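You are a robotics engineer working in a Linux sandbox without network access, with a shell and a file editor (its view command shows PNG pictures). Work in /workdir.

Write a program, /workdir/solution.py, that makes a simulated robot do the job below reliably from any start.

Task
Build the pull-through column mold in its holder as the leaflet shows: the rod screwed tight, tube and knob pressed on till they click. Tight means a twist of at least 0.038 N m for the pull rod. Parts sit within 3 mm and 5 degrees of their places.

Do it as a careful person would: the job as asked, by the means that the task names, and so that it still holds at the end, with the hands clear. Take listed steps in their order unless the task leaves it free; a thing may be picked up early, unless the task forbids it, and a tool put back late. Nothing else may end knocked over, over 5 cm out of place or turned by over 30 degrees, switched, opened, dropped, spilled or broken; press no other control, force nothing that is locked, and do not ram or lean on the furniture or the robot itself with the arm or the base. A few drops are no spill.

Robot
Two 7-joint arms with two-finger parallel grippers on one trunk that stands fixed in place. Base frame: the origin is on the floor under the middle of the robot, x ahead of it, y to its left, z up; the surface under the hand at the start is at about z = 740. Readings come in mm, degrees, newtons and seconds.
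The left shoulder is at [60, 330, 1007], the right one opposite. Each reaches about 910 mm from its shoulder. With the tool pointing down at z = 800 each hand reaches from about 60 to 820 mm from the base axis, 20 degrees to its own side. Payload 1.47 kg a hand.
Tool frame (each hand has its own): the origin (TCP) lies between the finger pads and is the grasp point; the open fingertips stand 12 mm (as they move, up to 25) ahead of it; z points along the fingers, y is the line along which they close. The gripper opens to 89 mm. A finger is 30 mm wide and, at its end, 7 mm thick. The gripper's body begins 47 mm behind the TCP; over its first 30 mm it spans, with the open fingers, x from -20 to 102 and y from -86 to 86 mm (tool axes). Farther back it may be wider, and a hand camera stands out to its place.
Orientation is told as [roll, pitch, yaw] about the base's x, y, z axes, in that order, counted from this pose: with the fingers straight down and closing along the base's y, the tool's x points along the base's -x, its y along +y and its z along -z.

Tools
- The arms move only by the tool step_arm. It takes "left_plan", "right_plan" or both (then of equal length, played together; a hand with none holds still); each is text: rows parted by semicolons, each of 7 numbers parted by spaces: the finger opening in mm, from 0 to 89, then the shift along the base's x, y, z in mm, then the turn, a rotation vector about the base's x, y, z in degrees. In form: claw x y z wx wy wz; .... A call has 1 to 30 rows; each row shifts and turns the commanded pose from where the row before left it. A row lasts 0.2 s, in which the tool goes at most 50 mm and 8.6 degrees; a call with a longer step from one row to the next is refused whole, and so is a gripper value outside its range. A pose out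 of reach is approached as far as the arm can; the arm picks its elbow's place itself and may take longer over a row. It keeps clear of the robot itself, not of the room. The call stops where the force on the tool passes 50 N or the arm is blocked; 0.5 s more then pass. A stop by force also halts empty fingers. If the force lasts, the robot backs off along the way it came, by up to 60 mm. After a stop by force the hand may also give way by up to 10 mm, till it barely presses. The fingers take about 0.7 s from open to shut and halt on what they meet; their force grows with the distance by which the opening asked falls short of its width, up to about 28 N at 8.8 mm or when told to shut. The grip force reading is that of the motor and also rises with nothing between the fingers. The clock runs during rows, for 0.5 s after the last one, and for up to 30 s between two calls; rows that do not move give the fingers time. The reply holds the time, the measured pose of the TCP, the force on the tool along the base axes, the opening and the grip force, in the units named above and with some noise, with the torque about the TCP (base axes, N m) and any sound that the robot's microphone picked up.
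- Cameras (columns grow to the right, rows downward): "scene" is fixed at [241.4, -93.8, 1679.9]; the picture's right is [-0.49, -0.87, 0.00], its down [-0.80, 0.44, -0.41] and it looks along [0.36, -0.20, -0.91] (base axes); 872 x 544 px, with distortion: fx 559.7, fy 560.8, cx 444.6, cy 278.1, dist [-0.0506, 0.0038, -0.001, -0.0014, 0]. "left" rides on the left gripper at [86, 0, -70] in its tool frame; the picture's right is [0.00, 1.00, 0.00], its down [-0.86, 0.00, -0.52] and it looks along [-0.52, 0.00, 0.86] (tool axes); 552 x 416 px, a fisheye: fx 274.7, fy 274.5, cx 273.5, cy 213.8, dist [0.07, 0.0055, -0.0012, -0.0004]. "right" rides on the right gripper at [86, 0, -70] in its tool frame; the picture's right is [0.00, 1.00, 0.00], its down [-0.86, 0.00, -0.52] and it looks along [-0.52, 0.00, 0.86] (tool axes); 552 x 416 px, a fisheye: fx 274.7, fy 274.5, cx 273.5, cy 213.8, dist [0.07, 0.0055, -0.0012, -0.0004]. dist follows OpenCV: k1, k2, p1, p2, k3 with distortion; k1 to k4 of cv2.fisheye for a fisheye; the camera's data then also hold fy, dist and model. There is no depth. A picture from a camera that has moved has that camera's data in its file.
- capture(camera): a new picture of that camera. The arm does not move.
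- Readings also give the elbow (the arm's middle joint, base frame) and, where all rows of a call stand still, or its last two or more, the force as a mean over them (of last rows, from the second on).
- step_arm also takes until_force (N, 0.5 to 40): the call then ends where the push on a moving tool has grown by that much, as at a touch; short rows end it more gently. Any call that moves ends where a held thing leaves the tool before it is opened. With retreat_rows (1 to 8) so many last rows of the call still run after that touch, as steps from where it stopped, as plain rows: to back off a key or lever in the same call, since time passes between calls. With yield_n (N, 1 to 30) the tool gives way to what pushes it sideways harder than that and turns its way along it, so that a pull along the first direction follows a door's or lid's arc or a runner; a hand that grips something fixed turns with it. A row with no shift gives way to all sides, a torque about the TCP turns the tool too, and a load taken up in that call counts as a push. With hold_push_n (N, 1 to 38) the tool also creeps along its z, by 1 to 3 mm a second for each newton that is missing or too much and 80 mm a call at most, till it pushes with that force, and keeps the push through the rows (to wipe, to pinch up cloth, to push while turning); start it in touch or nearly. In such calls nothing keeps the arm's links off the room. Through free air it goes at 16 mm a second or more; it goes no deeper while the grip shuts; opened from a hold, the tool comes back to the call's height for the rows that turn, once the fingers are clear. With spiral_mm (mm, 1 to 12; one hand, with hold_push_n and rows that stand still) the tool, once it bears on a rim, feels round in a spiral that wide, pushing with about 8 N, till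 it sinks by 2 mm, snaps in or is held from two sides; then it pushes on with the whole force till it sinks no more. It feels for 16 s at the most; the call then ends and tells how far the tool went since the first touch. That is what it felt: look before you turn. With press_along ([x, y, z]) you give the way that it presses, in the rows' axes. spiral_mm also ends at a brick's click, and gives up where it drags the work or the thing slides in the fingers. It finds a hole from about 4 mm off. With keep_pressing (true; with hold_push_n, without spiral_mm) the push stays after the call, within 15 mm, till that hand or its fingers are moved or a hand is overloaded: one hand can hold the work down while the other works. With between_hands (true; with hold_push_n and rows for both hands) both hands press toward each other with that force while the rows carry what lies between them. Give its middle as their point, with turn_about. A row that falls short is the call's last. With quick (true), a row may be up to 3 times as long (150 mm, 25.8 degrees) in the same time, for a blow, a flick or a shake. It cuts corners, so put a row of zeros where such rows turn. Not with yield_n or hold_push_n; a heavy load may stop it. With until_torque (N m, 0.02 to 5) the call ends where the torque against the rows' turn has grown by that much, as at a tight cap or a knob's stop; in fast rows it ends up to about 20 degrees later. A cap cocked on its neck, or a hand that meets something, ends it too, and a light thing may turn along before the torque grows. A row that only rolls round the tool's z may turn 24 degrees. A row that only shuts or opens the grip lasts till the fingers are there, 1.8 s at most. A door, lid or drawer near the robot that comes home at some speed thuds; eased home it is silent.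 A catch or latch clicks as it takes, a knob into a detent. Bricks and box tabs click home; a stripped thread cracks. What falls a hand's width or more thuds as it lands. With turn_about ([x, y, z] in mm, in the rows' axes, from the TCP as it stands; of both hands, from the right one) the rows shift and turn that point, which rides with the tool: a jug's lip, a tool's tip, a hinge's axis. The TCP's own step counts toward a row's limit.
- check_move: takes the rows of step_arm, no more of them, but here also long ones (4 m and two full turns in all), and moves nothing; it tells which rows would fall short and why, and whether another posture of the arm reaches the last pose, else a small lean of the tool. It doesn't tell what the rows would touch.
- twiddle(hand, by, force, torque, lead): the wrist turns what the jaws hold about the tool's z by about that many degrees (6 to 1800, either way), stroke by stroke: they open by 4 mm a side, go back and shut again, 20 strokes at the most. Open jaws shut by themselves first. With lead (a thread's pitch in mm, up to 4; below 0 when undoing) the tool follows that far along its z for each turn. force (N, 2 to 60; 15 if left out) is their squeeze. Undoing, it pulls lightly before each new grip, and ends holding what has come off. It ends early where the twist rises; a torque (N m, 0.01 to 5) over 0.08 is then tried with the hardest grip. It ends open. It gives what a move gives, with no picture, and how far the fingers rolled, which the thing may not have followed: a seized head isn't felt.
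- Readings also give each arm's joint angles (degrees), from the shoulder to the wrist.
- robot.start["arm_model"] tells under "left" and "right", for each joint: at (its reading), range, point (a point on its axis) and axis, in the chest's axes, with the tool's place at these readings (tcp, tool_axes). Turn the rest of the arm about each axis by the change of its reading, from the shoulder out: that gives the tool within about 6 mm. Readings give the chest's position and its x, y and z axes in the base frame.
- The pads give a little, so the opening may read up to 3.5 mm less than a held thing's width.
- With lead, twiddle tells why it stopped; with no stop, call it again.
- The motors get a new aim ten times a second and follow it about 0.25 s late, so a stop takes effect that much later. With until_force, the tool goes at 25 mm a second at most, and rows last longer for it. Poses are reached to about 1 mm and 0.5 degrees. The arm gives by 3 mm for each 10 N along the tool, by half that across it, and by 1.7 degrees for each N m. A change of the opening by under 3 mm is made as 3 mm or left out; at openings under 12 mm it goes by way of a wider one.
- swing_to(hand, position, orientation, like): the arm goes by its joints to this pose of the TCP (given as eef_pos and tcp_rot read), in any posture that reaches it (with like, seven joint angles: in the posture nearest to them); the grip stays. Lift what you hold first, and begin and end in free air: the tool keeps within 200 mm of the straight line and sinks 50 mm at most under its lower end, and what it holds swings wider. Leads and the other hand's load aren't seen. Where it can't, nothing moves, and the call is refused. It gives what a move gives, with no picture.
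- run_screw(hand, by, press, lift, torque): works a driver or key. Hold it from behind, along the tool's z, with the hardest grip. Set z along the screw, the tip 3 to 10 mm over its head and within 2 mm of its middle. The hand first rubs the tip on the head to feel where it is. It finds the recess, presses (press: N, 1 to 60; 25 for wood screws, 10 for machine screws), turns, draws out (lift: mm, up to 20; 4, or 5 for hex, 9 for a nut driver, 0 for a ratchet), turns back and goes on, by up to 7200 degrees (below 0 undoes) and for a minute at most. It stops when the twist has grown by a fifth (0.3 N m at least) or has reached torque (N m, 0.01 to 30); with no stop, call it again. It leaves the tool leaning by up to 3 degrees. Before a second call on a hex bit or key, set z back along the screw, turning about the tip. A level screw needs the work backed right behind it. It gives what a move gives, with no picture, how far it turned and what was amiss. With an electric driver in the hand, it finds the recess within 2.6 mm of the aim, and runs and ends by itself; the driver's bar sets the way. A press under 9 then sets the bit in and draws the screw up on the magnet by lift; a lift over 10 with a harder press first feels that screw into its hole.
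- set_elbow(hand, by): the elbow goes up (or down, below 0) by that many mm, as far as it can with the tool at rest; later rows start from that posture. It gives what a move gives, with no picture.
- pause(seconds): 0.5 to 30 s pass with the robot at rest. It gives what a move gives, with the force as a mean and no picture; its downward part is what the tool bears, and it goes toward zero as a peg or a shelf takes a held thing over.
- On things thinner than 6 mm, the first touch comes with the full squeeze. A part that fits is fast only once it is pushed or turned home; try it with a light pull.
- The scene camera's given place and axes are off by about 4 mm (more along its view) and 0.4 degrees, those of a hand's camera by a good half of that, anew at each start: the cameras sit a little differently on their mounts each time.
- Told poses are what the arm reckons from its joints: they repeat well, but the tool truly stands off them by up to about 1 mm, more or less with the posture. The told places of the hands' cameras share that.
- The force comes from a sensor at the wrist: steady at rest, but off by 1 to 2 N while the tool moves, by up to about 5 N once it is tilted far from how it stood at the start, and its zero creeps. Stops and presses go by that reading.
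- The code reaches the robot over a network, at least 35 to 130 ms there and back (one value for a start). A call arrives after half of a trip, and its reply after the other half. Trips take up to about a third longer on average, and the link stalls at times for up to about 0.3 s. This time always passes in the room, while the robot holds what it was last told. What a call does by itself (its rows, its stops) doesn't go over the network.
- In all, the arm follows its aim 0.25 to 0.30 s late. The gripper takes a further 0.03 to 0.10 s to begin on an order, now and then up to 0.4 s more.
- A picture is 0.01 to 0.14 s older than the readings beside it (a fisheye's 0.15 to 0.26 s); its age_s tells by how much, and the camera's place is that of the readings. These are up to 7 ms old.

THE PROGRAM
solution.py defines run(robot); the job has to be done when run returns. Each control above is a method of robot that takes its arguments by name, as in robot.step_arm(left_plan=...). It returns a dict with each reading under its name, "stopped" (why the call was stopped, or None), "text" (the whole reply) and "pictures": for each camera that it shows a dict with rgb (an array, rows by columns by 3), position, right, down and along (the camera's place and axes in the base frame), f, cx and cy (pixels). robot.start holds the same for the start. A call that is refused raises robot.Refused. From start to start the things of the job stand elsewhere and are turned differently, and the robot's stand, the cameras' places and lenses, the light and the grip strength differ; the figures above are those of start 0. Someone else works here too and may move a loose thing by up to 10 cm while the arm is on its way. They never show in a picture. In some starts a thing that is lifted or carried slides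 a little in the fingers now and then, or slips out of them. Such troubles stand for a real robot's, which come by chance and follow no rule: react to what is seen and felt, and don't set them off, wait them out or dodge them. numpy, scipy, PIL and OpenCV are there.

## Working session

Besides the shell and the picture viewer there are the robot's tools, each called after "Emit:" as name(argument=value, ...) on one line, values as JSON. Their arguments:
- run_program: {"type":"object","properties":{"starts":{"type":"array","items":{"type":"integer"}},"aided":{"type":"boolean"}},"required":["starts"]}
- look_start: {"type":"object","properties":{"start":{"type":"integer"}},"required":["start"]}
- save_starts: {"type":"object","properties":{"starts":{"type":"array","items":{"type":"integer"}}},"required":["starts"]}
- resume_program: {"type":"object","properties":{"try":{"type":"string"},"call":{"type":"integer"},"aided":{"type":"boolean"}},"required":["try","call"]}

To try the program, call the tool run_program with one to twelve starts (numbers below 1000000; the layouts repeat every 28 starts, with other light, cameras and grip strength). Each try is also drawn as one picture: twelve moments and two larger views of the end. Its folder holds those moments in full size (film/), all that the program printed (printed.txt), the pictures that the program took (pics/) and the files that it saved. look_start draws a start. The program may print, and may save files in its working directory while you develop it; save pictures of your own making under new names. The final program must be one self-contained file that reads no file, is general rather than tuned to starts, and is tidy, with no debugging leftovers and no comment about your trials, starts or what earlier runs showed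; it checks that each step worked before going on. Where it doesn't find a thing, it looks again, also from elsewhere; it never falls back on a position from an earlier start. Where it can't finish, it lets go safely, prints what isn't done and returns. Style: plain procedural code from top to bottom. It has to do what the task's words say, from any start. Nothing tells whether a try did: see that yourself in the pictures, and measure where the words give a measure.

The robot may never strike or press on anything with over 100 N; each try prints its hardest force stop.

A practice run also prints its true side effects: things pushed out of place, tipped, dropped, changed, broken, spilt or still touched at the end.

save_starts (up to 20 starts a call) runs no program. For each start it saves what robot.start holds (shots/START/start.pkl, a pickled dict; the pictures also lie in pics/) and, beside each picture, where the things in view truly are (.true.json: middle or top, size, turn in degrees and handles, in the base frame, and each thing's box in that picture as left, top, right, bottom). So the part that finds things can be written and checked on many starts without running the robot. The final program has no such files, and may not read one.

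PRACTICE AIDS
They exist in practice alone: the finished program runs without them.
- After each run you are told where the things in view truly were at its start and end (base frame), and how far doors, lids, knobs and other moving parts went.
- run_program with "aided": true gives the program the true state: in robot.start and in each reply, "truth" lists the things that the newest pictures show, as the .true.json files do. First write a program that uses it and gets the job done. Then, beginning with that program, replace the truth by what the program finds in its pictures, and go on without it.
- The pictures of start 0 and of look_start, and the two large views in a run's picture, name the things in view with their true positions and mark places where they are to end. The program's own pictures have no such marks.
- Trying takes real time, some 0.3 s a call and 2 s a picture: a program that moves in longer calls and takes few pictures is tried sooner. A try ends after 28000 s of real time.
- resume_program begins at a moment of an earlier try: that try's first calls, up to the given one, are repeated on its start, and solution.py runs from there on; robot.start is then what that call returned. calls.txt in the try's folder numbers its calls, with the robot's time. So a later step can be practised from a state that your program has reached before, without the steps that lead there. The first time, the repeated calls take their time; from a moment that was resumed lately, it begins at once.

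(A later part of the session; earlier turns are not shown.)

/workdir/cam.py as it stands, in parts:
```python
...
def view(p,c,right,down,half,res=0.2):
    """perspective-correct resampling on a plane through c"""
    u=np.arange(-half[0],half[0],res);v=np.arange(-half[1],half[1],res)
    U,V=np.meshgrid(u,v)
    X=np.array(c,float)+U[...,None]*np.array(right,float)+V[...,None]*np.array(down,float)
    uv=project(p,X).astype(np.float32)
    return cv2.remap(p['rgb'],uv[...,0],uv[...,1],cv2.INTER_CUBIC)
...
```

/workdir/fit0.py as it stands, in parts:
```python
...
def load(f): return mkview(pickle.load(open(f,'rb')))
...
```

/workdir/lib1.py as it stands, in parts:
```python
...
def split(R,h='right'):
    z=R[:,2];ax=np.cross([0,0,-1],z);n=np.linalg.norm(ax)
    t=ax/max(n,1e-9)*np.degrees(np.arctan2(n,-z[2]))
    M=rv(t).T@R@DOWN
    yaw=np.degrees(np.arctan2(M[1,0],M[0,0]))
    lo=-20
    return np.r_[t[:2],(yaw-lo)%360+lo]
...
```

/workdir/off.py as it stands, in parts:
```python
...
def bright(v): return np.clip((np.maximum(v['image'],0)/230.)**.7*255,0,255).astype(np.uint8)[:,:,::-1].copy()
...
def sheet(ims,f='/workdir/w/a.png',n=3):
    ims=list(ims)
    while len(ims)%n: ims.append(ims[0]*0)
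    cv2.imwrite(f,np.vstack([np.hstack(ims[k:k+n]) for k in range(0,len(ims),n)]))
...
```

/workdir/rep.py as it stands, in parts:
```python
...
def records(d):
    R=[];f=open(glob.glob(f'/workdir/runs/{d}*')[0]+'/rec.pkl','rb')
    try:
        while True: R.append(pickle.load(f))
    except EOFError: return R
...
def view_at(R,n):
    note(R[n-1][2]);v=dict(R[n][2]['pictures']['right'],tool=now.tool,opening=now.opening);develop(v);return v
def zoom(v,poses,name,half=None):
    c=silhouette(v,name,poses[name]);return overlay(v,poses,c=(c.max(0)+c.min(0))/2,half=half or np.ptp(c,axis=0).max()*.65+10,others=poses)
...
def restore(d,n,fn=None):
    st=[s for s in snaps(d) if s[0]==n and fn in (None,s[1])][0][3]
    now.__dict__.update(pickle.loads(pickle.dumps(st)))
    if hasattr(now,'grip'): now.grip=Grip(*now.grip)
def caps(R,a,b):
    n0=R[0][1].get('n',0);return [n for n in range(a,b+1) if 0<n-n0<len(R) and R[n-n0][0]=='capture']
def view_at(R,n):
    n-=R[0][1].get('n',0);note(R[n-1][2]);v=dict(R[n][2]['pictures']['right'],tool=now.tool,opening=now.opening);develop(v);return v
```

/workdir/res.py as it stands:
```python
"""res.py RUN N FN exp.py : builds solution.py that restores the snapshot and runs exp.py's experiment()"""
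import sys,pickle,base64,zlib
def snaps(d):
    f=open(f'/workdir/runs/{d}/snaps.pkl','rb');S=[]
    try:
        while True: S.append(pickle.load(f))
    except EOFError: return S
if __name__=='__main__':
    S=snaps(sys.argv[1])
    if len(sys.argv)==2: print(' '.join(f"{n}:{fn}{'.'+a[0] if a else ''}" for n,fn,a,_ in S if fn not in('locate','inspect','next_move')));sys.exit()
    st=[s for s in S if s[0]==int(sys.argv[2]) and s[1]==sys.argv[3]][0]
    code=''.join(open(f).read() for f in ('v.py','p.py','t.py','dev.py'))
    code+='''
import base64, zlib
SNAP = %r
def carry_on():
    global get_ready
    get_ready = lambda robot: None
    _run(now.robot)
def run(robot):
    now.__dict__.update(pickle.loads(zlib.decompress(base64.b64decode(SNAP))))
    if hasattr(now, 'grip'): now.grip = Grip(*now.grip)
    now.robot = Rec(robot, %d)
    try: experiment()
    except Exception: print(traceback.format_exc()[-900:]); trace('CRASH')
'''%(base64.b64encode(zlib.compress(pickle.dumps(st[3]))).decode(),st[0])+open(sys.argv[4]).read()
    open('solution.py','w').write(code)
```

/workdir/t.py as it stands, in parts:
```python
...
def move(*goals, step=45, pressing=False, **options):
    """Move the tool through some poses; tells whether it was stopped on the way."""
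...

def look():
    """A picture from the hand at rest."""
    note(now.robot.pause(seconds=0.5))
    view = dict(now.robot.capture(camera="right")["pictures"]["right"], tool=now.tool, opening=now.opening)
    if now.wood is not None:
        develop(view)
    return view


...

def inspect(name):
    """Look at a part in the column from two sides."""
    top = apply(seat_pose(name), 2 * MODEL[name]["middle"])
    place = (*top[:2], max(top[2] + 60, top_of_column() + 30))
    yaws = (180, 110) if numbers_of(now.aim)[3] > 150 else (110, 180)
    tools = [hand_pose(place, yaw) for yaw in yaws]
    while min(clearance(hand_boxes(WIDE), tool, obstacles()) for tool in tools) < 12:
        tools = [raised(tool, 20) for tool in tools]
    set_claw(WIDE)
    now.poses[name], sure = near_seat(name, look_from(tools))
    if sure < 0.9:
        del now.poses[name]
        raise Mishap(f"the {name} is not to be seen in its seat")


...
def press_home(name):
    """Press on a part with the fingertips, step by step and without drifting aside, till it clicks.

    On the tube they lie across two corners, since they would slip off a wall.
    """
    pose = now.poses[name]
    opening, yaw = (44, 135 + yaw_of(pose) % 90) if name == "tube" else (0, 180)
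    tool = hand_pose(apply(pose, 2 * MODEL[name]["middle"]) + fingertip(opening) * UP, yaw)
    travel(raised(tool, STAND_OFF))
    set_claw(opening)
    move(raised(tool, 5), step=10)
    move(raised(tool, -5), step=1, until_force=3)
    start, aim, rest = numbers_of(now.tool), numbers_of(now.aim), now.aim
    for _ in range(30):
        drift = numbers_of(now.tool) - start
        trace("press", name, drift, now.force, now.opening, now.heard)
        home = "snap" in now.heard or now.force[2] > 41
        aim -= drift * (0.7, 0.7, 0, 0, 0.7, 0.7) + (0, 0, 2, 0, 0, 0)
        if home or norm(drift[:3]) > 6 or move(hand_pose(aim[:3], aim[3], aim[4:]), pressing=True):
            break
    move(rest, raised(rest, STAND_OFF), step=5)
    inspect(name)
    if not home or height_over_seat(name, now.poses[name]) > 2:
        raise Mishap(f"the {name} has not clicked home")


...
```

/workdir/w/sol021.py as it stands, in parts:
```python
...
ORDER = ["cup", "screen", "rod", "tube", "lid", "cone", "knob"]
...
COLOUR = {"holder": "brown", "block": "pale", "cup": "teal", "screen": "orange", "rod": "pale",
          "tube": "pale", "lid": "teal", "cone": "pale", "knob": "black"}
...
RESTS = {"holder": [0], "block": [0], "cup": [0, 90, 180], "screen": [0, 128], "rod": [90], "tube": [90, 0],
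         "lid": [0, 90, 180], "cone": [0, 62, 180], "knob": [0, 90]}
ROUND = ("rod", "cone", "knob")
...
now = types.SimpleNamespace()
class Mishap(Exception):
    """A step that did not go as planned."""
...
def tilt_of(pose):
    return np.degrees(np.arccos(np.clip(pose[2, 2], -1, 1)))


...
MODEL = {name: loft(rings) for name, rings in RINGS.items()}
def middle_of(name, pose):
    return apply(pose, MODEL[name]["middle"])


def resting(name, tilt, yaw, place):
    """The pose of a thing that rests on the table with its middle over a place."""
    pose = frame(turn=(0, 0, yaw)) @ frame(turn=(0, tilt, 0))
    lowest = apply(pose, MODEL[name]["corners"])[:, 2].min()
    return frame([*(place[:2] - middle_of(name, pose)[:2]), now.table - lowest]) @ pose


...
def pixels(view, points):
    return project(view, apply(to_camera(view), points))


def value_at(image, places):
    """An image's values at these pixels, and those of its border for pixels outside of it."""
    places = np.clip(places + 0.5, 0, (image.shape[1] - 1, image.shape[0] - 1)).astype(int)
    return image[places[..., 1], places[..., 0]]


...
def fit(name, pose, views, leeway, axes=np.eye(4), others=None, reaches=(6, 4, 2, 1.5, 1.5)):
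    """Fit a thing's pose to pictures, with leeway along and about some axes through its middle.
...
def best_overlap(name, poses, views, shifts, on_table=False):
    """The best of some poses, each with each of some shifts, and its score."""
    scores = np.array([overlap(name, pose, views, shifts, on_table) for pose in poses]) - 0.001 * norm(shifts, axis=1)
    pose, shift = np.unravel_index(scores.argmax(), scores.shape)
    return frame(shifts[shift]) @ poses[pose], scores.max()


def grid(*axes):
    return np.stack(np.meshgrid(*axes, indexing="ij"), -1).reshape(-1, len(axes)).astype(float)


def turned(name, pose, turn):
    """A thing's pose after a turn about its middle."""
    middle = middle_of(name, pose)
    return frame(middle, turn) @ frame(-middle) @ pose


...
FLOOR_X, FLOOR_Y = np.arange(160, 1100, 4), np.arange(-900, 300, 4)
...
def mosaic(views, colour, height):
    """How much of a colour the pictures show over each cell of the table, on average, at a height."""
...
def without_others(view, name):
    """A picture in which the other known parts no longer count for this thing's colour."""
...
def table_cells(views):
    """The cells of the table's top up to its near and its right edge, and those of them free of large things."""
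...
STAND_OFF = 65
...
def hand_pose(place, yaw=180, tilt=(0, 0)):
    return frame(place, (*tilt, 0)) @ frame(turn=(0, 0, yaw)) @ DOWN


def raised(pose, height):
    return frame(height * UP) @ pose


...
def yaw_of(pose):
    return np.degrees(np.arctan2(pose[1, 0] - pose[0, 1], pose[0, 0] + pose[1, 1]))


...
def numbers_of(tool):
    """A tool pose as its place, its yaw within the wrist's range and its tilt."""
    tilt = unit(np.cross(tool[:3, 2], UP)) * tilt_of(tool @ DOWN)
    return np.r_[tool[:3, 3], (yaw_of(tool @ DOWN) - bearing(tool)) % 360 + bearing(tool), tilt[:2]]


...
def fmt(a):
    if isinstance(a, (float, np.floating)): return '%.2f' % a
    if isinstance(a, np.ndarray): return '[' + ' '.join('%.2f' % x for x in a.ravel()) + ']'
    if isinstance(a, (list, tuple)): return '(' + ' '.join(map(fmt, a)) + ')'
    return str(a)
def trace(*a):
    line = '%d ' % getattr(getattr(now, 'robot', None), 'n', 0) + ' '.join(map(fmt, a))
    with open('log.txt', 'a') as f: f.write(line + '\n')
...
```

```bash
cd /workdir; python - <<'EOF'
import re
s=open('t.py').read()
old=s[s.index("    start, aim, rest = numbers_of(now.tool)"):s.index("    inspect(name)\n    if not home")]
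new='''    start, aim, rest = numbers_of(now.tool), numbers_of(now.aim), now.aim
    for _ in range(21):
        drift = numbers_of(now.tool) - start
        trace("press", name, drift, now.force, now.opening, now.heard)
        home = "snap" in now.heard or now.force[2] > 39
        if home or norm(drift[:3]) > 6:
            break
        aim += (*(0.2 * now.force[:2]), -2, 0, 0, 0) - drift * (0.5, 0.5, 0, 0, 0.7, 0.7)
        move(hand_pose(aim[:3], aim[3], aim[4:]), pressing=True)
    withdraw(raised(rest, STAND_OFF))
'''
s=s.replace(old,new)
s=s.replace('''def look():''','''def withdraw(goal):
    """Take the hand away from what it touches."""
    if all(move(goal, step=8) for _ in range(3)):
        raise Mishap("the hand does not come free")


def look():''',1)
open('t.py','w').write(s)
EOF
cat > m1.py <<'EOF'
from rep import *
d='021_start3';R=records(d);restore(d,377,'take_stock')
V=[view_at(R,n) for n in caps(R,358,377)];print(len(V))
table,floor=table_cells(V)
name='knob'
loose=[n for n in ("screen","cup","lid","knob","tube","block","cone","rod") if n not in now.built]
now.poses={n:p for n,p in now.poses.items() if n not in loose}
model=MODEL[name]
views=[without_others(v,name) for v in V]
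seen=floor*mosaic(views,COLOUR[name],now.table+min(2*model["half"][2],35)-5)
size=model["half"][1]/4
blobs=ndimage.gaussian_filter(seen,size/2)-ndimage.gaussian_filter(seen,size*1.6)
peaks=np.argwhere((blobs==ndimage.maximum_filter(blobs,int(1.5*size)+1))&(blobs>0.1))
span=model["half"].max()*np.linspace(-0.48,0.48,9)
ims=[]
for i,j in sorted(peaks,key=lambda peak:-blobs[tuple(peak)])[:10]:
    place=np.array([FLOOR_X[i],FLOOR_Y[j],now.table])
    near=[view for view in views if value_at(view["free"],pixels(view,place))]
    for tilt in RESTS[name]:
        period=360 if tilt%180 else 1
        poses=[resting(name,tilt,yaw,place) for yaw in range(0,period,15)]
        pose,score=best_overlap(name,poses,near,grid(span,span,[0]),True)
        p2=fit(name,pose,near,(10,10,1,0.5,0.5,10),reaches=(7,5,3,2))[0]
        p2,sh,ev=fit(name,p2,near,(3,3,2,1,1,3),reaches=(2,1.5,1.5))
        print(place,'%.2f'%blobs[i,j],tilt,len(near),'%.2f'%score,middle_of(name,pose),middle_of(name,p2),'%.2f %.2f'%(sh,ev))
        if tilt==0 and (norm(place[:2]-(554,-92))<15 or norm(place[:2]-(669,31))<15):
            ims+=[zoom(v,{name:p2},name) for v in near[:4]]
sheet(ims,n=4)
EOF
python m1.py
```

```text
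6
[672.    36.   740.66] 0.53 0 5 0.83 [673.39  31.82 751.66] [675.33  28.56 750.99] 0.33 0.00
[672.    36.   740.66] 0.53 90 5 0.79 [672.    30.43 752.26] [669.37  30.08 754.16] 0.33 -0.01
[608.    24.   740.66] 0.51 0 6 0.77 [608.    29.57 751.66] [609.95  27.81 751.02] 0.35 0.05
[608.    24.   740.66] 0.51 90 6 0.74 [605.22  26.78 752.26] [605.99  24.74 749.98] 0.45 0.25
[544.    20.   740.66] 0.50 0 4 0.68 [544.    25.57 751.66] [543.25  26.73 751.45] 0.32 -0.04
[544.    20.   740.66] 0.50 90 4 0.69 [542.61  25.57 752.26] [539.35  23.02 750.6 ] 0.39 0.13
[556.   -96.   740.66] 0.48 0 5 0.55 [556.   -90.43 751.66] [554.2  -91.28 749.8 ] 0.78 1.16
[556.   -96.   740.66] 0.48 90 5 0.55 [553.22 -90.43 752.26] [554.05 -92.16 750.58] 0.59 0.54
[ 628.   -304.    740.66] 0.33 0 6 0.17 [ 628.   -302.61  751.66] [ 624.23 -303.88  750.58] 0.26 -0.09
[ 628.   -304.    740.66] 0.33 90 6 0.24 [ 633.57 -308.18  752.26] [ 632.96 -304.73  752.09] 0.34 0.02
[588.    88.   740.66] 0.25 0 6 0.16 [586.61  93.57 751.66] [587.54  95.02 750.85] 0.39 0.13
[588.    88.   740.66] 0.25 90 6 0.20 [583.82  92.18 752.26] [584.87  96.35 751.66] 0.37 0.07
[592.   164.   740.66] 0.25 0 4 0.07 [594.78 169.57 751.66] [595.25 164.76 751.29] 0.28 -0.12
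[592.   164.   740.66] 0.25 90 4 0.16 [589.22 166.78 752.26] [591.36 172.43 752.77] 0.43 0.21
[ 824.   -604.    740.66] 0.25 0 1 0.12 [ 824.   -609.57  751.66] [ 823.54 -609.01  751.65] 0.25 -0.25
[ 824.   -604.    740.66] 0.25 90 1 0.26 [ 829.57 -609.57  752.26] [ 826.49 -608.88  752.15] 0.43 0.19
[ 464.   -408.    740.66] 0.22 0 6 0.06 [ 466.78 -403.82  751.66] [ 467.48 -404.02  751.06] 0.32 -0.03
[ 464.   -408.    740.66] 0.22 90 6 0.10 [ 466.78 -402.43  752.26] [ 469.74 -405.02  751.33] 0.31 -0.04
[796.     0.   740.66] 0.20 0 5 -0.05 [801.57   5.57 751.66] [800.91   2.65 751.58] 0.33 -0.00
[796.     0.   740.66] 0.20 90 5 0.03 [801.57   1.39 752.26] [798.26   1.43 752.45] 0.36 0.06
```

```bash
cd /workdir; cat > m2.py <<'EOF'
from rep import *
import json
def cands(name,views,floor):
    model=MODEL[name]
    views=[without_others(v,name) for v in views]
    seen=floor*mosaic(views,COLOUR[name],now.table+min(2*model["half"][2],35)-5)
    size=model["half"][1]/4
    blobs=ndimage.gaussian_filter(seen,size/2)-ndimage.gaussian_filter(seen,size*1.6)
    peaks=np.argwhere((blobs==ndimage.maximum_filter(blobs,int(1.5*size)+1))&(blobs>0.1))
    span=model["half"].max()*np.linspace(-0.48,0.48,9);G=[]
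    for i,j in sorted(peaks,key=lambda peak:-blobs[tuple(peak)])[:10]:
        place=np.array([FLOOR_X[i],FLOOR_Y[j],now.table])
        near=[view for view in views if value_at(view["free"],pixels(view,place))]
        on_holder=name in ORDER and norm(place-now.poses["holder"][:3,3])<60
        for tilt in RESTS[name]:
            period=360 if tilt%180 else 1 if name in ROUND else 90 if name in ORDER else 180
            poses=[resting(name,tilt,yaw,place) for yaw in range(0,period,15)]
            G.append((*best_overlap(name,poses,near,grid(span,span,(0,10,20) if on_holder else [0]),True),near,tilt))
    out=[]
    for rank,(pose,score,near,tilt) in enumerate(sorted(G,key=lambda g:-g[1])[:12]):
        if score>.2:
            poses=[turned(name,pose,(0,0,yaw)) for yaw in (0,-4,4,-8,8)]
            pose,score=best_overlap(name,poses,near,grid(span/3,span/3,[0]),True)
            p1=fit(name,pose,near,(10,10,.001,.001,.001,10),reaches=(7,5,3,2))[0]
            p1,sh1,ev1=fit(name,p1,near,(3,3,.001,.001,.001,3),reaches=(2,1.5,1.5))
            p2,sh,ev=fit(name,p1,near,(3,3,2,1,1,3),reaches=(2,1.5,1.5))
            out.append(dict(rank=rank,tilt=tilt,score=score,p1=p1,sh1=sh1,ev1=ev1,p2=p2,sh=sh,ev=ev,n=len(near)))
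    return out
D=[]
for d in sorted(os.listdir('runs')):
    if not d.startswith('021') or hash(d)*0+int(d.split('start')[1])%2!=int(sys.argv[1]): continue
    R=records(d+'/') if 0 else None
    f=open(f'runs/{d}/rec.pkl','rb');R=[]
    try:
        while True:R.append(pickle.load(f))
    except EOFError: pass
    S=snaps(d)
    for k,s in enumerate(S):
        if s[1]!='take_stock': continue
        n=s[0];restore(d,n,'take_stock');after=S[k+1][3]['poses']
        C=caps(R,1,n);C=C if len(C)==9 else C[-6:]
        V=[view_at(R,c) for c in C];table,floor=table_cells(V)
        loose=[x for x in ("screen","cup","lid","knob","tube","block","cone","rod") if x not in now.built]
        now.poses={x:p for x,p in now.poses.items() if x not in loose}
        for name in loose:
            if name!='rod': D.append((d,n,name,after.get(name),cands(name,V,floor)))
            if name in after: now.poses[name]=after[name]
        print(d,n,flush=True)
pickle.dump(D,open(f'w/cands{sys.argv[1]}.pkl','wb'))
EOF
sed -i "s#glob.glob(f'/workdir/runs/{d}\*')\[0\]#sorted(glob.glob(f'/workdir/runs/{d}*'))[0]#" rep.py
(OMP_NUM_THREADS=1 python m2.py 0 > w/o0.txt 2>&1 & OMP_NUM_THREADS=1 python m2.py 1 > w/o1.txt 2>&1; wait); tail -3 w/o0.txt w/o1.txt
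```

```text
tail: option used in invalid context -- 3
```

```bash
cd /workdir; tail -n 2 w/o0.txt; tail -n 2 w/o1.txt; cat > m3.py <<'EOF'
from rep import *
D=sum((pickle.load(open(f'w/cands{k}.pkl','rb')) for k in (0,1)),[])
for name in ("screen","cup","lid","knob","tube","block","cone"):
    T=[];F=[]
    for d,n,nm,after,C in D:
        if nm!=name: continue
        if after is None: print('none',d,n,name);continue
        t=[c for c in C if norm(middle_of(name,c['p2'])-middle_of(name,after))<4 and abs(c['tilt']-tilt_of(after))<10]
        f=[c for c in C if not any(c is x for x in t)]
        row=lambda c:[c['score'],c['sh1'],c['ev1'],c['sh'],c['ev'],(c['p2']-c['p1'])[2,3],c['rank'],c['tilt']]
        if t:
            b=max(t,key=lambda c:c['score']+c['ev']/2);T.append(row(b))
        else: print('no true',d,n,name,middle_of(name,after),tilt_of(after))
        if f:
            b=max(f,key=lambda c:c['score']+c['ev']);F.append(row(b)+[norm(middle_of(name,b['p2'])-middle_of(name,after))])
    T=np.array(T);F=np.array(F)
    print(name,len(T),'true min',T.min(0),'med',np.median(T,0),'max',T.max(0))
    far=F[:,-1]>30
    if far.any(): print('   far false max',F[far].max(0)[:5],' top',F[far][np.argsort(-(F[far][:,0]+F[far][:,4]))[:2]])
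    if (~far).any(): print('   near false max',F[~far].max(0)[:5],' top',F[~far][np.argsort(-(F[~far][:,0]+F[~far][:,4]))[:2]])
EOF
python m3.py
```

```text
021_start8 30
021_start8 85
021_start9 30
021_start9 242
no true 021_start10 30 screen [ 429.23 -166.61  748.33] 1.499211017580111
no true 021_start7 30 screen [550.09 -80.49 748.85] 1.7605169232402176
screen 13 true min [ 0.65  0.56  0.63  0.71  1.02 -2.3   0.    0.  ] med [ 0.87  0.71  1.05  0.78  1.2  -1.36  0.    0.  ] max [0.94 0.83 1.46 0.83 1.48 0.01 1.   0.  ]
   far false max [0.52 0.62 0.74 0.62 0.72]  top [[  0.49   0.59   0.74   0.56   0.68   0.46   6.     0.   674.5 ]
 [  0.45   0.61   0.73   0.59   0.69   0.     3.     0.   480.4 ]]
   near false max [0.74 0.73 1.1  0.72 1.06]  top [[0.71 0.73 1.1  0.72 1.06 0.37 0.   0.   4.31]
 [0.67 0.71 1.02 0.72 1.05 0.41 0.   0.   4.51]]
cup 12 true min [ 0.88  0.7   1.49  0.73  1.63 -1.41  0.    0.  ] med [ 0.91  0.75  1.84  0.77  1.94 -1.12  0.    0.  ] max [ 0.93  0.81  2.22  0.84  2.34 -0.16  1.    0.  ]
   near false max [0.93 0.83 1.01 0.87 1.1 ]  top [[  0.92   0.72   0.82   0.86   1.1   -2.33   0.   180.     1.  ]
 [  0.9    0.78   0.91   0.86   1.07  -1.2    0.   180.     0.17]]
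lid 27 true min [ 0.76  0.67  1.13  0.67  1.21 -2.35  0.    0.  ] med [ 0.91  0.86  1.44  0.88  1.52 -1.33  0.    0.  ] max [  0.93   0.92   2.17   0.95   2.35  -0.55   1.   180.  ]
   far false max [0.53 0.49 0.86 0.49 0.81]  top [[  0.53   0.43   0.46   0.48   0.69   0.42   3.    90.   495.4 ]
 [  0.25   0.49   0.86   0.48   0.81   0.02   5.   180.   993.82]]
   near false max [0.93 0.61 0.82 0.75 1.25]  top [[ 0.93  0.61  0.82  0.75  1.25 -4.16  0.    0.    3.32]
 [ 0.92  0.59  0.72  0.74  1.12 -3.89  1.    0.    3.22]]
knob 30 true min [ 0.62  0.35  0.05  0.35  0.04 -2.19  0.    0.  ] med [ 0.84  0.69  0.94  0.76  1.1  -1.16  0.    0.  ] max [0.94 0.8  1.27 0.81 1.3  0.31 3.   0.  ]
   far false max [0.57 0.71 0.99 0.78 1.17]  top [[  0.57   0.71   0.99   0.78   1.17  -1.65   7.     0.   167.99]]
   near false max [0.88 0.62 0.65 0.66 0.63]  top [[ 0.75  0.62  0.65  0.61  0.63 -0.47  1.   90.    3.03]
 [ 0.69  0.58  0.48  0.66  0.63 -2.09  1.   90.    1.01]]
no true 021_start2 237 tube [ 638.54 -279.96  809.15] 0.5371028622120358
no true 021_start6 200 tube [ 588.23 -279.41  809.63] 0.14075278050699536
no true 021_start6 240 tube [ 587.54 -279.36  809.16] 0.18056206099399788
no true 021_start6 277 tube [ 587.69 -279.41  809.3 ] 0.11625282663058142
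tube 15 true min [ 0.77  0.77  0.94  0.77  0.99 -1.91  0.   90.  ] med [ 0.86  0.84  1.15  0.88  1.22 -1.    0.   90.  ] max [ 0.95  0.91  1.39  0.91  1.39 -0.66  1.   90.  ]
   far false max [0.7  0.5  0.3  0.5  0.31]  top [[  0.7    0.38   0.11   0.39   0.14  -0.96   0.    90.   199.5 ]
 [  0.51   0.5    0.3    0.5    0.31   0.15   5.    90.   200.04]]
   near false max [0.61 0.54 0.51 0.54 0.5 ]  top [[ 0.61  0.54  0.51  0.54  0.5  -1.35  1.   90.    8.04]
 [ 0.57  0.4   0.18  0.4   0.16 -0.48  4.   90.   11.22]]
block 30 true min [ 0.81  0.61  0.5   0.7   0.67 -2.19  0.    0.  ] med [ 0.89  0.74  0.75  0.77  0.8  -1.2   0.    0.  ] max [ 0.93  0.85  0.95  0.85  0.93 -0.79  1.    0.  ]
   far false max [0.6  0.56 0.41 0.55 0.4 ]  top [[  0.43   0.56   0.41   0.55   0.4   -0.25   2.     0.   584.28]
 [  0.6    0.5    0.19   0.53   0.22  -0.31   1.     0.   487.77]]
cone 29 true min [ 0.76  0.61  1.    0.61  1.07 -1.6   0.    0.  ] med [ 0.88  0.71  1.21  0.72  1.31 -0.41  0.    0.  ] max [ 0.95  0.82  1.98  0.83  1.99  0.22  0.   62.  ]
   far false max [0.6  0.5  0.3  0.46 0.44]  top [[  0.6    0.5    0.28   0.46   0.21  -0.05   3.     0.   633.15]
 [  0.31   0.41   0.3    0.44   0.44  -0.45   8.    62.   550.79]]
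   near false max [0.68 0.44 0.39 0.44 0.39]  top [[ 0.68  0.44  0.39  0.43  0.38 -0.31  1.   62.   24.44]
 [ 0.65  0.42  0.35  0.44  0.39  0.73  1.   62.   24.21]]
```

```bash
cd /workdir; cat > m4.py <<'EOF'
from rep import *
D=sum((pickle.load(open(f'w/cands{k}.pkl','rb')) for k in (0,1)),[])
ims=[]
for d,n,nm,after,C in D:
    if nm=='knob':
        b=max(C,key=lambda c:c['score']+c['ev']); 
        if b['sh']<.68: print(d,n,[(c['tilt'],round(c['score'],2),round(c['sh1'],2),round(c['ev1'],2),round(c['sh'],2),round(c['ev'],2),middle_of(nm,c['p2']).round()) for c in C[:2]])
    if nm=='screen' and d in('021_start7','021_start10'):
        R=records(d);restore(d,n,'take_stock');V=[view_at(R,c) for c in caps(R,1,n)]
        print(d,middle_of(nm,after),yaw_of(after),[(c['tilt'],round(c['score'],2),round(c['sh1'],2),round(c['ev1'],2),round(c['sh'],2),round(c['ev'],2),middle_of(nm,c['p1']).round(1),round(yaw_of(c['p1']))) for c in C[:2]])
        near=[v for v in V if value_at(v['free'],pixels(v,after[:3,3]))][:4]
        ims+=[zoom(v,{nm:after},nm) for v in near]+[zoom(v,{nm:C[0]['p1']},nm) for v in near]
sheet(ims,n=4)
EOF
python m4.py; grep -h "locate screen\|load screen\|gripped screen" runs/021_start7/log.txt runs/021_start10/log.txt; grep -o '"pattern screen"[^}]*' shots/7/pics/*scene*.true.json shots/10/pics/*scene*.true.json | cut -c1-200
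```

```text
021_start10 [ 429.23 -166.61  748.33] 82.31796317882271 [(0, np.float64(0.71), np.float64(0.73), np.float64(1.1), np.float64(0.72), np.float64(1.06), array([ 430.6, -169.9,  750.3]), 83), (128, np.float64(0.67), np.float64(0.43), np.float64(0.16), np.float64(0.44), np.float64(0.17), array([496.8, 295.9, 753.1]), 98)]
021_start1 30 [(0, np.float64(0.65), np.float64(0.31), np.float64(-0.06), np.float64(0.31), np.float64(-0.04), array([546.,  28., 751.])), (90, np.float64(0.64), np.float64(0.47), np.float64(0.32), np.float64(0.48), np.float64(0.34), array([ 618., -586.,  751.]))]
021_start7 [550.09 -80.49 748.85] 0.7888625413942122 [(0, np.float64(0.67), np.float64(0.71), np.float64(1.02), np.float64(0.72), np.float64(1.05), array([552.1, -83.5, 751.1]), -1), (128, np.float64(0.6), np.float64(0.34), np.float64(0.01), np.float64(0.36), np.float64(0.06), array([590.3, 189.5, 753.9]), -90)]
59 locate screen [0.26 -0.98 0.08] [0.24 0.25 0.33] 0.93 1.66 [0.81]
63 gripped screen 14.80 27.80 [0.20 0.50 0.10] [0.63 -0.59 -0.61]
68 load screen [-0.10 0.21 -0.11] [0.00 0.01 -0.01] 0.62
73 load screen [-0.19 0.15 -0.10] [-0.00 0.00 0.00] 0.68
58 locate screen [-1.57 0.06 0.09] [0.27 0.36 0.43] 0.84 1.40 [0.76]
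62 gripped screen 14.40 27.90 [0.00 -0.20 0.00] [-0.09 -0.28 -0.29]
66 load screen [0.16 0.10 -0.15] [0.01 0.01 0.00] 0.80
73 load screen [-0.18 0.07 -0.14] [-0.00 -0.00 0.01] 0.63
83 load screen [-0.03 0.05 -0.07] [0.00 -0.00 0.00] 0.61
93 load screen [-0.05 0.05 -0.06] [-0.00 -0.00 0.00] 0.54
shots/7/pics/000_scene.true.json:"pattern screen", "centre": [550.0, -80.0, 750.0], "size": [42.0, 42.0, 20.0], "yaw": 1.0, "tilt": 0, "foot_top_z": [740.0, 760.0], "box": [260, 314, 290, 344]
shots/10/pics/000_scene.true.json:"pattern screen", "centre": [429.0, -167.0, 750.0], "size": [42.0, 42.0, 20.0], "yaw": 172.0, "tilt": 0, "foot_top_z": [740.0, 760.0], "box": [324, 434, 366, 477]
```

View /workdir/w/a.png

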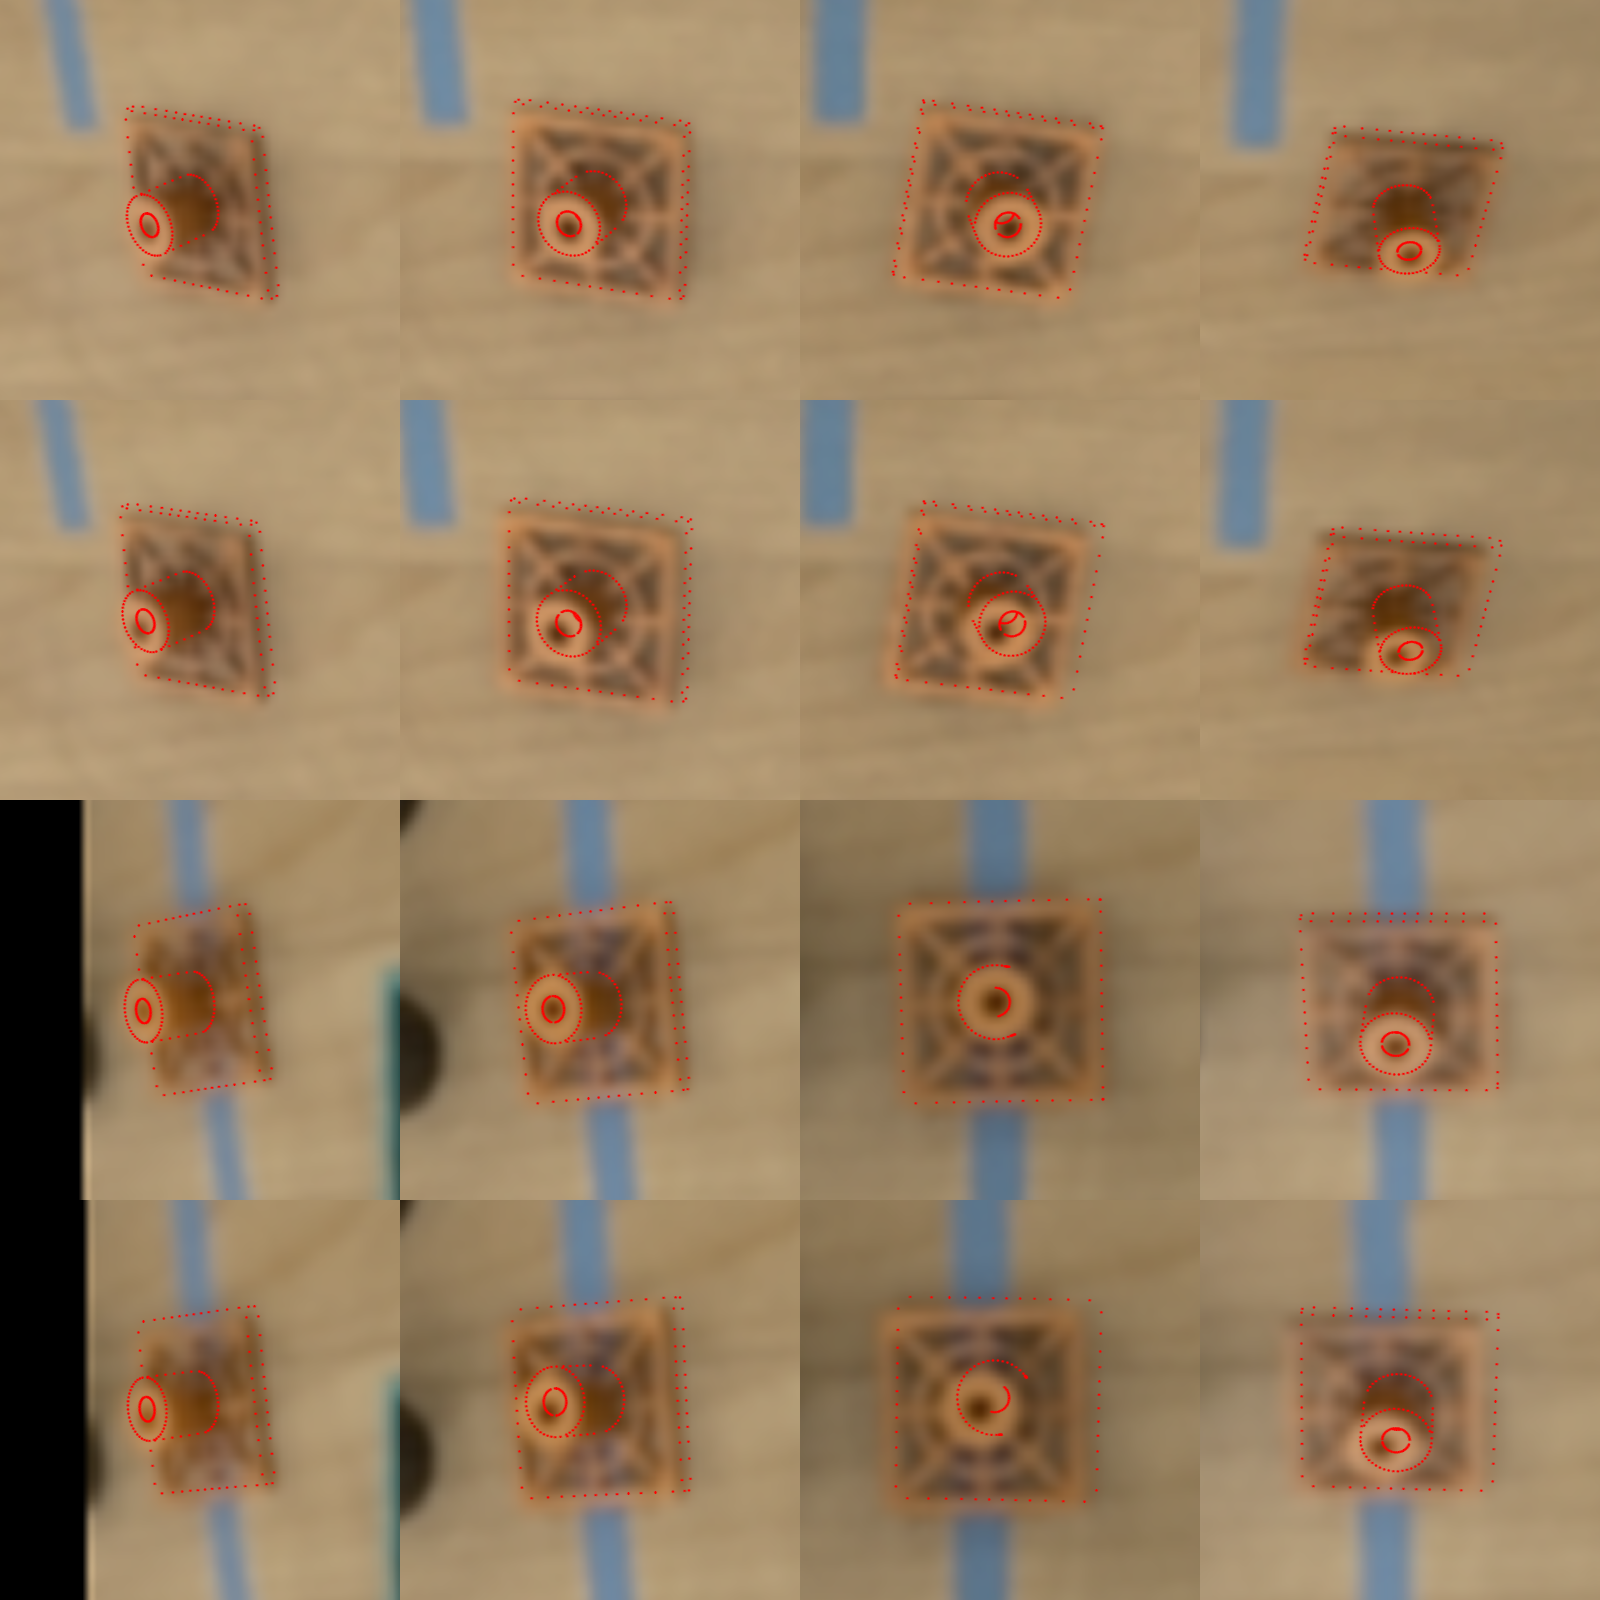

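```bash
cd /workdir; cat > m4.py <<'EOF'
from rep import *
D=sum((pickle.load(open(f'w/cands{k}.pkl','rb')) for k in (0,1)),[])
ims=[]
for d,n,nm,after,C in D:
    if nm=='knob' and d=='021_start1':
        R=records(d);restore(d,n,'take_stock');V=[view_at(R,c) for c in caps(R,1,n)]
        print(d,middle_of(nm,after),tilt_of(after),[(c['tilt'],fmt([c['score'],c['sh1'],c['ev1'],c['sh'],c['ev'],middle_of(nm,c['p1'])])) for c in C])
        near=[v for v in V if value_at(v['free'],pixels(v,after[:3,3]))][:4]
        ims+=[zoom(v,{nm:after},nm) for v in near]
        ims+=[cv2.resize(bright(v),(400,400)) for v in near]
sheet(ims,n=4)
EOF
python m4.py; grep -h " knob" runs/021_start1/log.txt | cut -c1-150; grep -o '"pull knob"[^}]*' shots/1/pics/*.true.json | cut -c1-200
```

```text
021_start1 [ 617.82 -590.26  749.89] 0.17044523655294055 [(0, '(0.65 0.31 -0.06 0.31 -0.04 [545.64 27.22 751.12])'), (90, '(0.64 0.47 0.32 0.48 0.34 [618.20 -585.98 751.72])'), (90, '(0.64 0.32 -0.02 0.37 0.07 [543.37 24.13 751.72])'), (0, '(0.62 0.67 0.87 0.67 0.86 [617.98 -589.73 751.12])'), (0, '(0.61 0.31 -0.06 0.33 -0.00 [668.96 29.74 751.12])'), (90, '(0.59 0.22 -0.22 0.26 -0.14 [670.01 27.79 751.72])'), (0, '(0.57 0.30 -0.08 0.30 -0.09 [604.54 28.07 751.12])'), (90, '(0.56 0.29 -0.10 0.31 -0.04 [608.61 25.13 751.72])'), (90, '(0.33 0.39 0.14 0.36 0.07 [804.28 8.18 751.72])'), (90, '(0.26 0.20 -0.24 0.21 -0.23 [203.65 -284.25 751.72])'), (90, '(0.25 0.26 -0.17 0.26 -0.17 [201.09 205.85 751.72])')]
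30 stock knob 1.15 ([617.84 -590.26 749.90] 0.17 2.50)
30 stock knob 1.18 ([617.82 -590.26 749.89] 0.17 3.43)
244 plan knob 0.76 ([617.77 -590.23 769.82 183.43 -0.10 -0.14] 37.70 [587.81 -279.90 942.05 180.10 0.00 -0.00] 37.70 [0.00 0.00 30.93])
247 locate knob [-0.08 -0.15 -0.04] [0.04 -0.07 -0.00] 0.61 0.78 [0.37]
251 gripped knob 23.50 27.40 [0.00 0.10 0.00] [0.17 -0.09 -0.18]
255 load knob [-0.25 -0.00 -0.13] [0.00 0.01 -0.00] 0.52
258 feel knob (0.00 0.00 0.00) (0.00 -0.17 -0.06 -0.70) [0.00 -0.10 0.50]
260 load knob [0.05 -0.00 -0.03] [0.00 0.01 -0.00] 0.52
260 seated knob -0.67 [0.10 -0.10 0.30]
269 near_seat knob [0.48 -0.24 -0.41] [-0.60 -0.72 0.01] (0.66 0.30) 0.91 [0.40]
273 press knob [0.00 0.00 0.00 0.00 0.00 0.00] [-0.40 -0.10 0.80] 0.00 
274 press knob [-0.20 0.40 -0.20 0.10 -0.00 -0.10] [-0.20 -0.20 3.20] 0.00 
275 press knob [0.50 0.40 -0.30 -0.00 -0.00 -0.20] [-0.70 0.00 5.80] 0.00 
276 press knob [0.40 0.10 -0.40 0.00 0.10 -0.40] [-0.60 -0.10 8.50] 0.00 
277 press knob [1.00 0.10 -0.50 -0.00 -0.00 -0.20] [-0.70 -0.10 11.00] 0.00 
278 press knob [1.10 -0.30 -0.60 0.00 0.10 0.10] [-0.20 0.10 13.40] 0.00 
279 press knob [1.00 0.20 -0.80 0.00 0.10 -0.00] [-0.10 -0.30 15.60] 0.00 
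280 press knob [-0.10 -0.20 -1.40 -0.00 -0.00 -0.20] [-0.10 -0.10 16.00] 0.00 snap
288 near_seat knob [0.91 -0.32 -1.34] [-0.58 -0.76 0.01] (0.65 0.28) 0.86 [0.38]
shots/1/pics/000_left.true.json:"pull knob", "centre": [618.0, -590.0, 751.0], "size": [24.0, 24.0, 22.0], "yaw": 30.0, "tilt": 0, "foot_top_z": [740.0, 762.0]
shots/1/pics/000_right.true.json:"pull knob", "centre": [618.0, -590.0, 751.0], "size": [24.0, 24.0, 22.0], "yaw": 30.0, "tilt": 0, "foot_top_z": [740.0, 762.0], "box": [218, 264, 231, 280]
shots/1/pics/000_scene.true.json:"pull knob", "centre": [618.0, -590.0, 751.0], "size": [24.0, 24.0, 22.0], "yaw": 30.0, "tilt": 0, "foot_top_z": [740.0, 762.0], "box": [535, 182, 549, 198]
```

View /workdir/w/a.png

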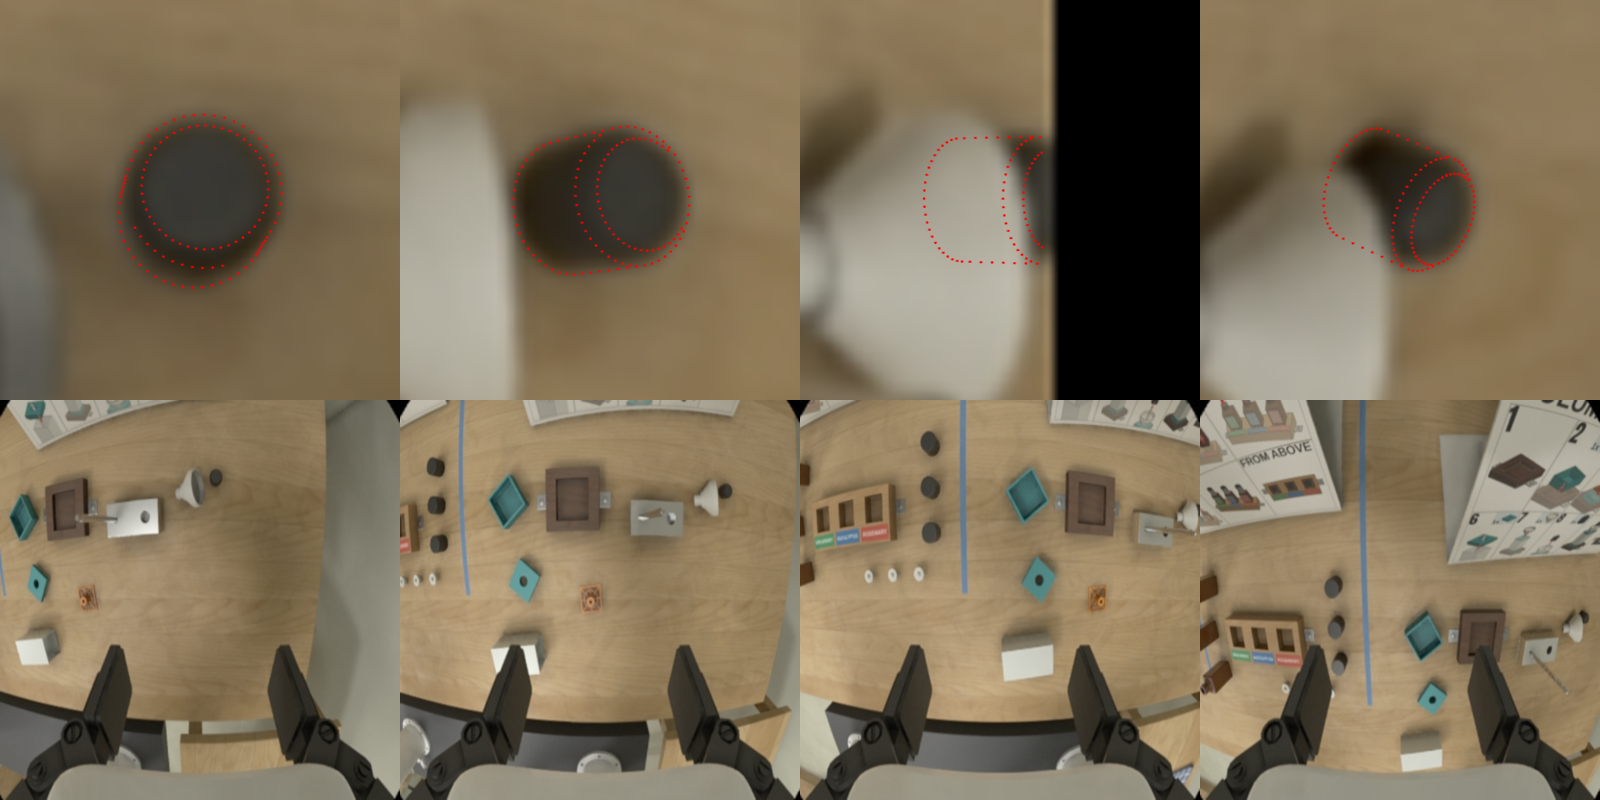

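```bash
cd /workdir; cat > m5.py <<'EOF'
from rep import *
import re
for d in sorted(os.listdir('runs')):
    if d[:3] not in sys.argv[1:]: continue
    L=open(f'runs/{d}/log.txt').read().split('\n')
    ns=[(int(l.split()[0]),l) for l in L if 'slipped' in l]
    if not ns: continue
    f=open(f'runs/{d}/rec.pkl','rb');R=[]
    try:
        while True:R.append(pickle.load(f))
    except EOFError: pass
    for n,l in ns:
        print(d,l)
        for k in range(n-2,n+1):
            c,kw,r=R[k];print('   ',k,c,len(kw.get('right_plan','').split(';')),r.get('time_s'),r.get('right_eef_pos'),r.get('right_opening'),(r.get('stopped') or '')[:60],r.get('heard'))
        nm=l.split()[3];print('   ->',[x for x in L if f'stock {nm}' in x and int(x.split()[0])>n][:1])
EOF
python m5.py 020 021
```

```text
020_start4 204 MISHAP the lid has slipped from the fingers
    202 step_arm 11 450.7 [562.2, -476.7, 770.4] 64.0  None
    203 step_arm 1 452.2 [562.1, -476.8, 770.5] 50.0  None
    204 step_arm 10 453.8 [561.9, -477.2, 794.7] 0.0 stopped in row 6 (right hand): the held thing left the tool; None
   -> ['223 stock lid 1.70 ([563.81 -478.17 746.84] 0.44 -4.95)']
020_start4 232 MISHAP the lid has slipped from the fingers
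    230 step_arm 1 496.8 [564.2, -478.0, 770.6] 50.0  None
    231 step_arm 10 499.5 [564.8, -477.4, 815.7] 50.0  None
    232 step_arm 19 501.2 [564.0, -477.9, 967.0] 0.0 stopped in row 4 (right hand): the held thing left the tool; None
   -> ['251 stock lid 2.17 ([693.67 -518.55 746.66] 179.65 110.44)']
020_start4 401 MISHAP the lid has slipped from the fingers
    399 step_arm 1 764.3 [524.2, -144.1, 766.4] 50.0  None
    400 step_arm 10 766.9 [524.5, -143.7, 811.3] 50.0  None
    401 step_arm 10 768.7 [484.5, -288.4, 811.1] 0.0 stopped in row 6 (right hand): the held thing left the tool; None
   -> []
021_start3 189 MISHAP the lid has slipped from the fingers
    187 step_arm 1 439.4 [592.4, -569.3, 771.5] 50.0  None
    188 step_arm 10 442.0 [593.0, -569.9, 816.8] 50.0  None
    189 step_arm 12 445.1 [587.7, -278.7, 978.1] 0.0 stopped in row 12 (right hand): the held thing left the tool thud
   -> ['208 stock lid 1.68 ([523.71 -434.99 747.04] 179.60 -65.38)']
021_start3 358 MISHAP the lid has slipped from the fingers
    356 step_arm 1 701.8 [425.7, -671.8, 766.7] 50.0  None
    357 step_arm 10 704.4 [425.4, -671.6, 811.9] 50.0  None
    358 step_arm 6 706.2 [513.7, -547.5, 803.1] 32.0 stopped in row 6 (right hand): the held thing left the tool; None
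   -> ['377 stock lid 1.89 ([507.84 -556.26 747.32] 179.74 -69.27)']
021_start3 480 MISHAP the knob has slipped from the fingers
    478 step_arm 1 906.6 [553.4, -92.1, 769.3] 23.2  None
    479 step_arm 10 909.2 [553.2, -91.9, 814.3] 23.2  None
    480 step_arm 10 910.8 [556.5, -111.7, 976.6] 0.0 stopped in row 5 (right hand): the held thing left the tool; thud
   -> ['499 stock knob 1.50 ([718.46 -9.87 749.50] 0.05 -3.45)']
```

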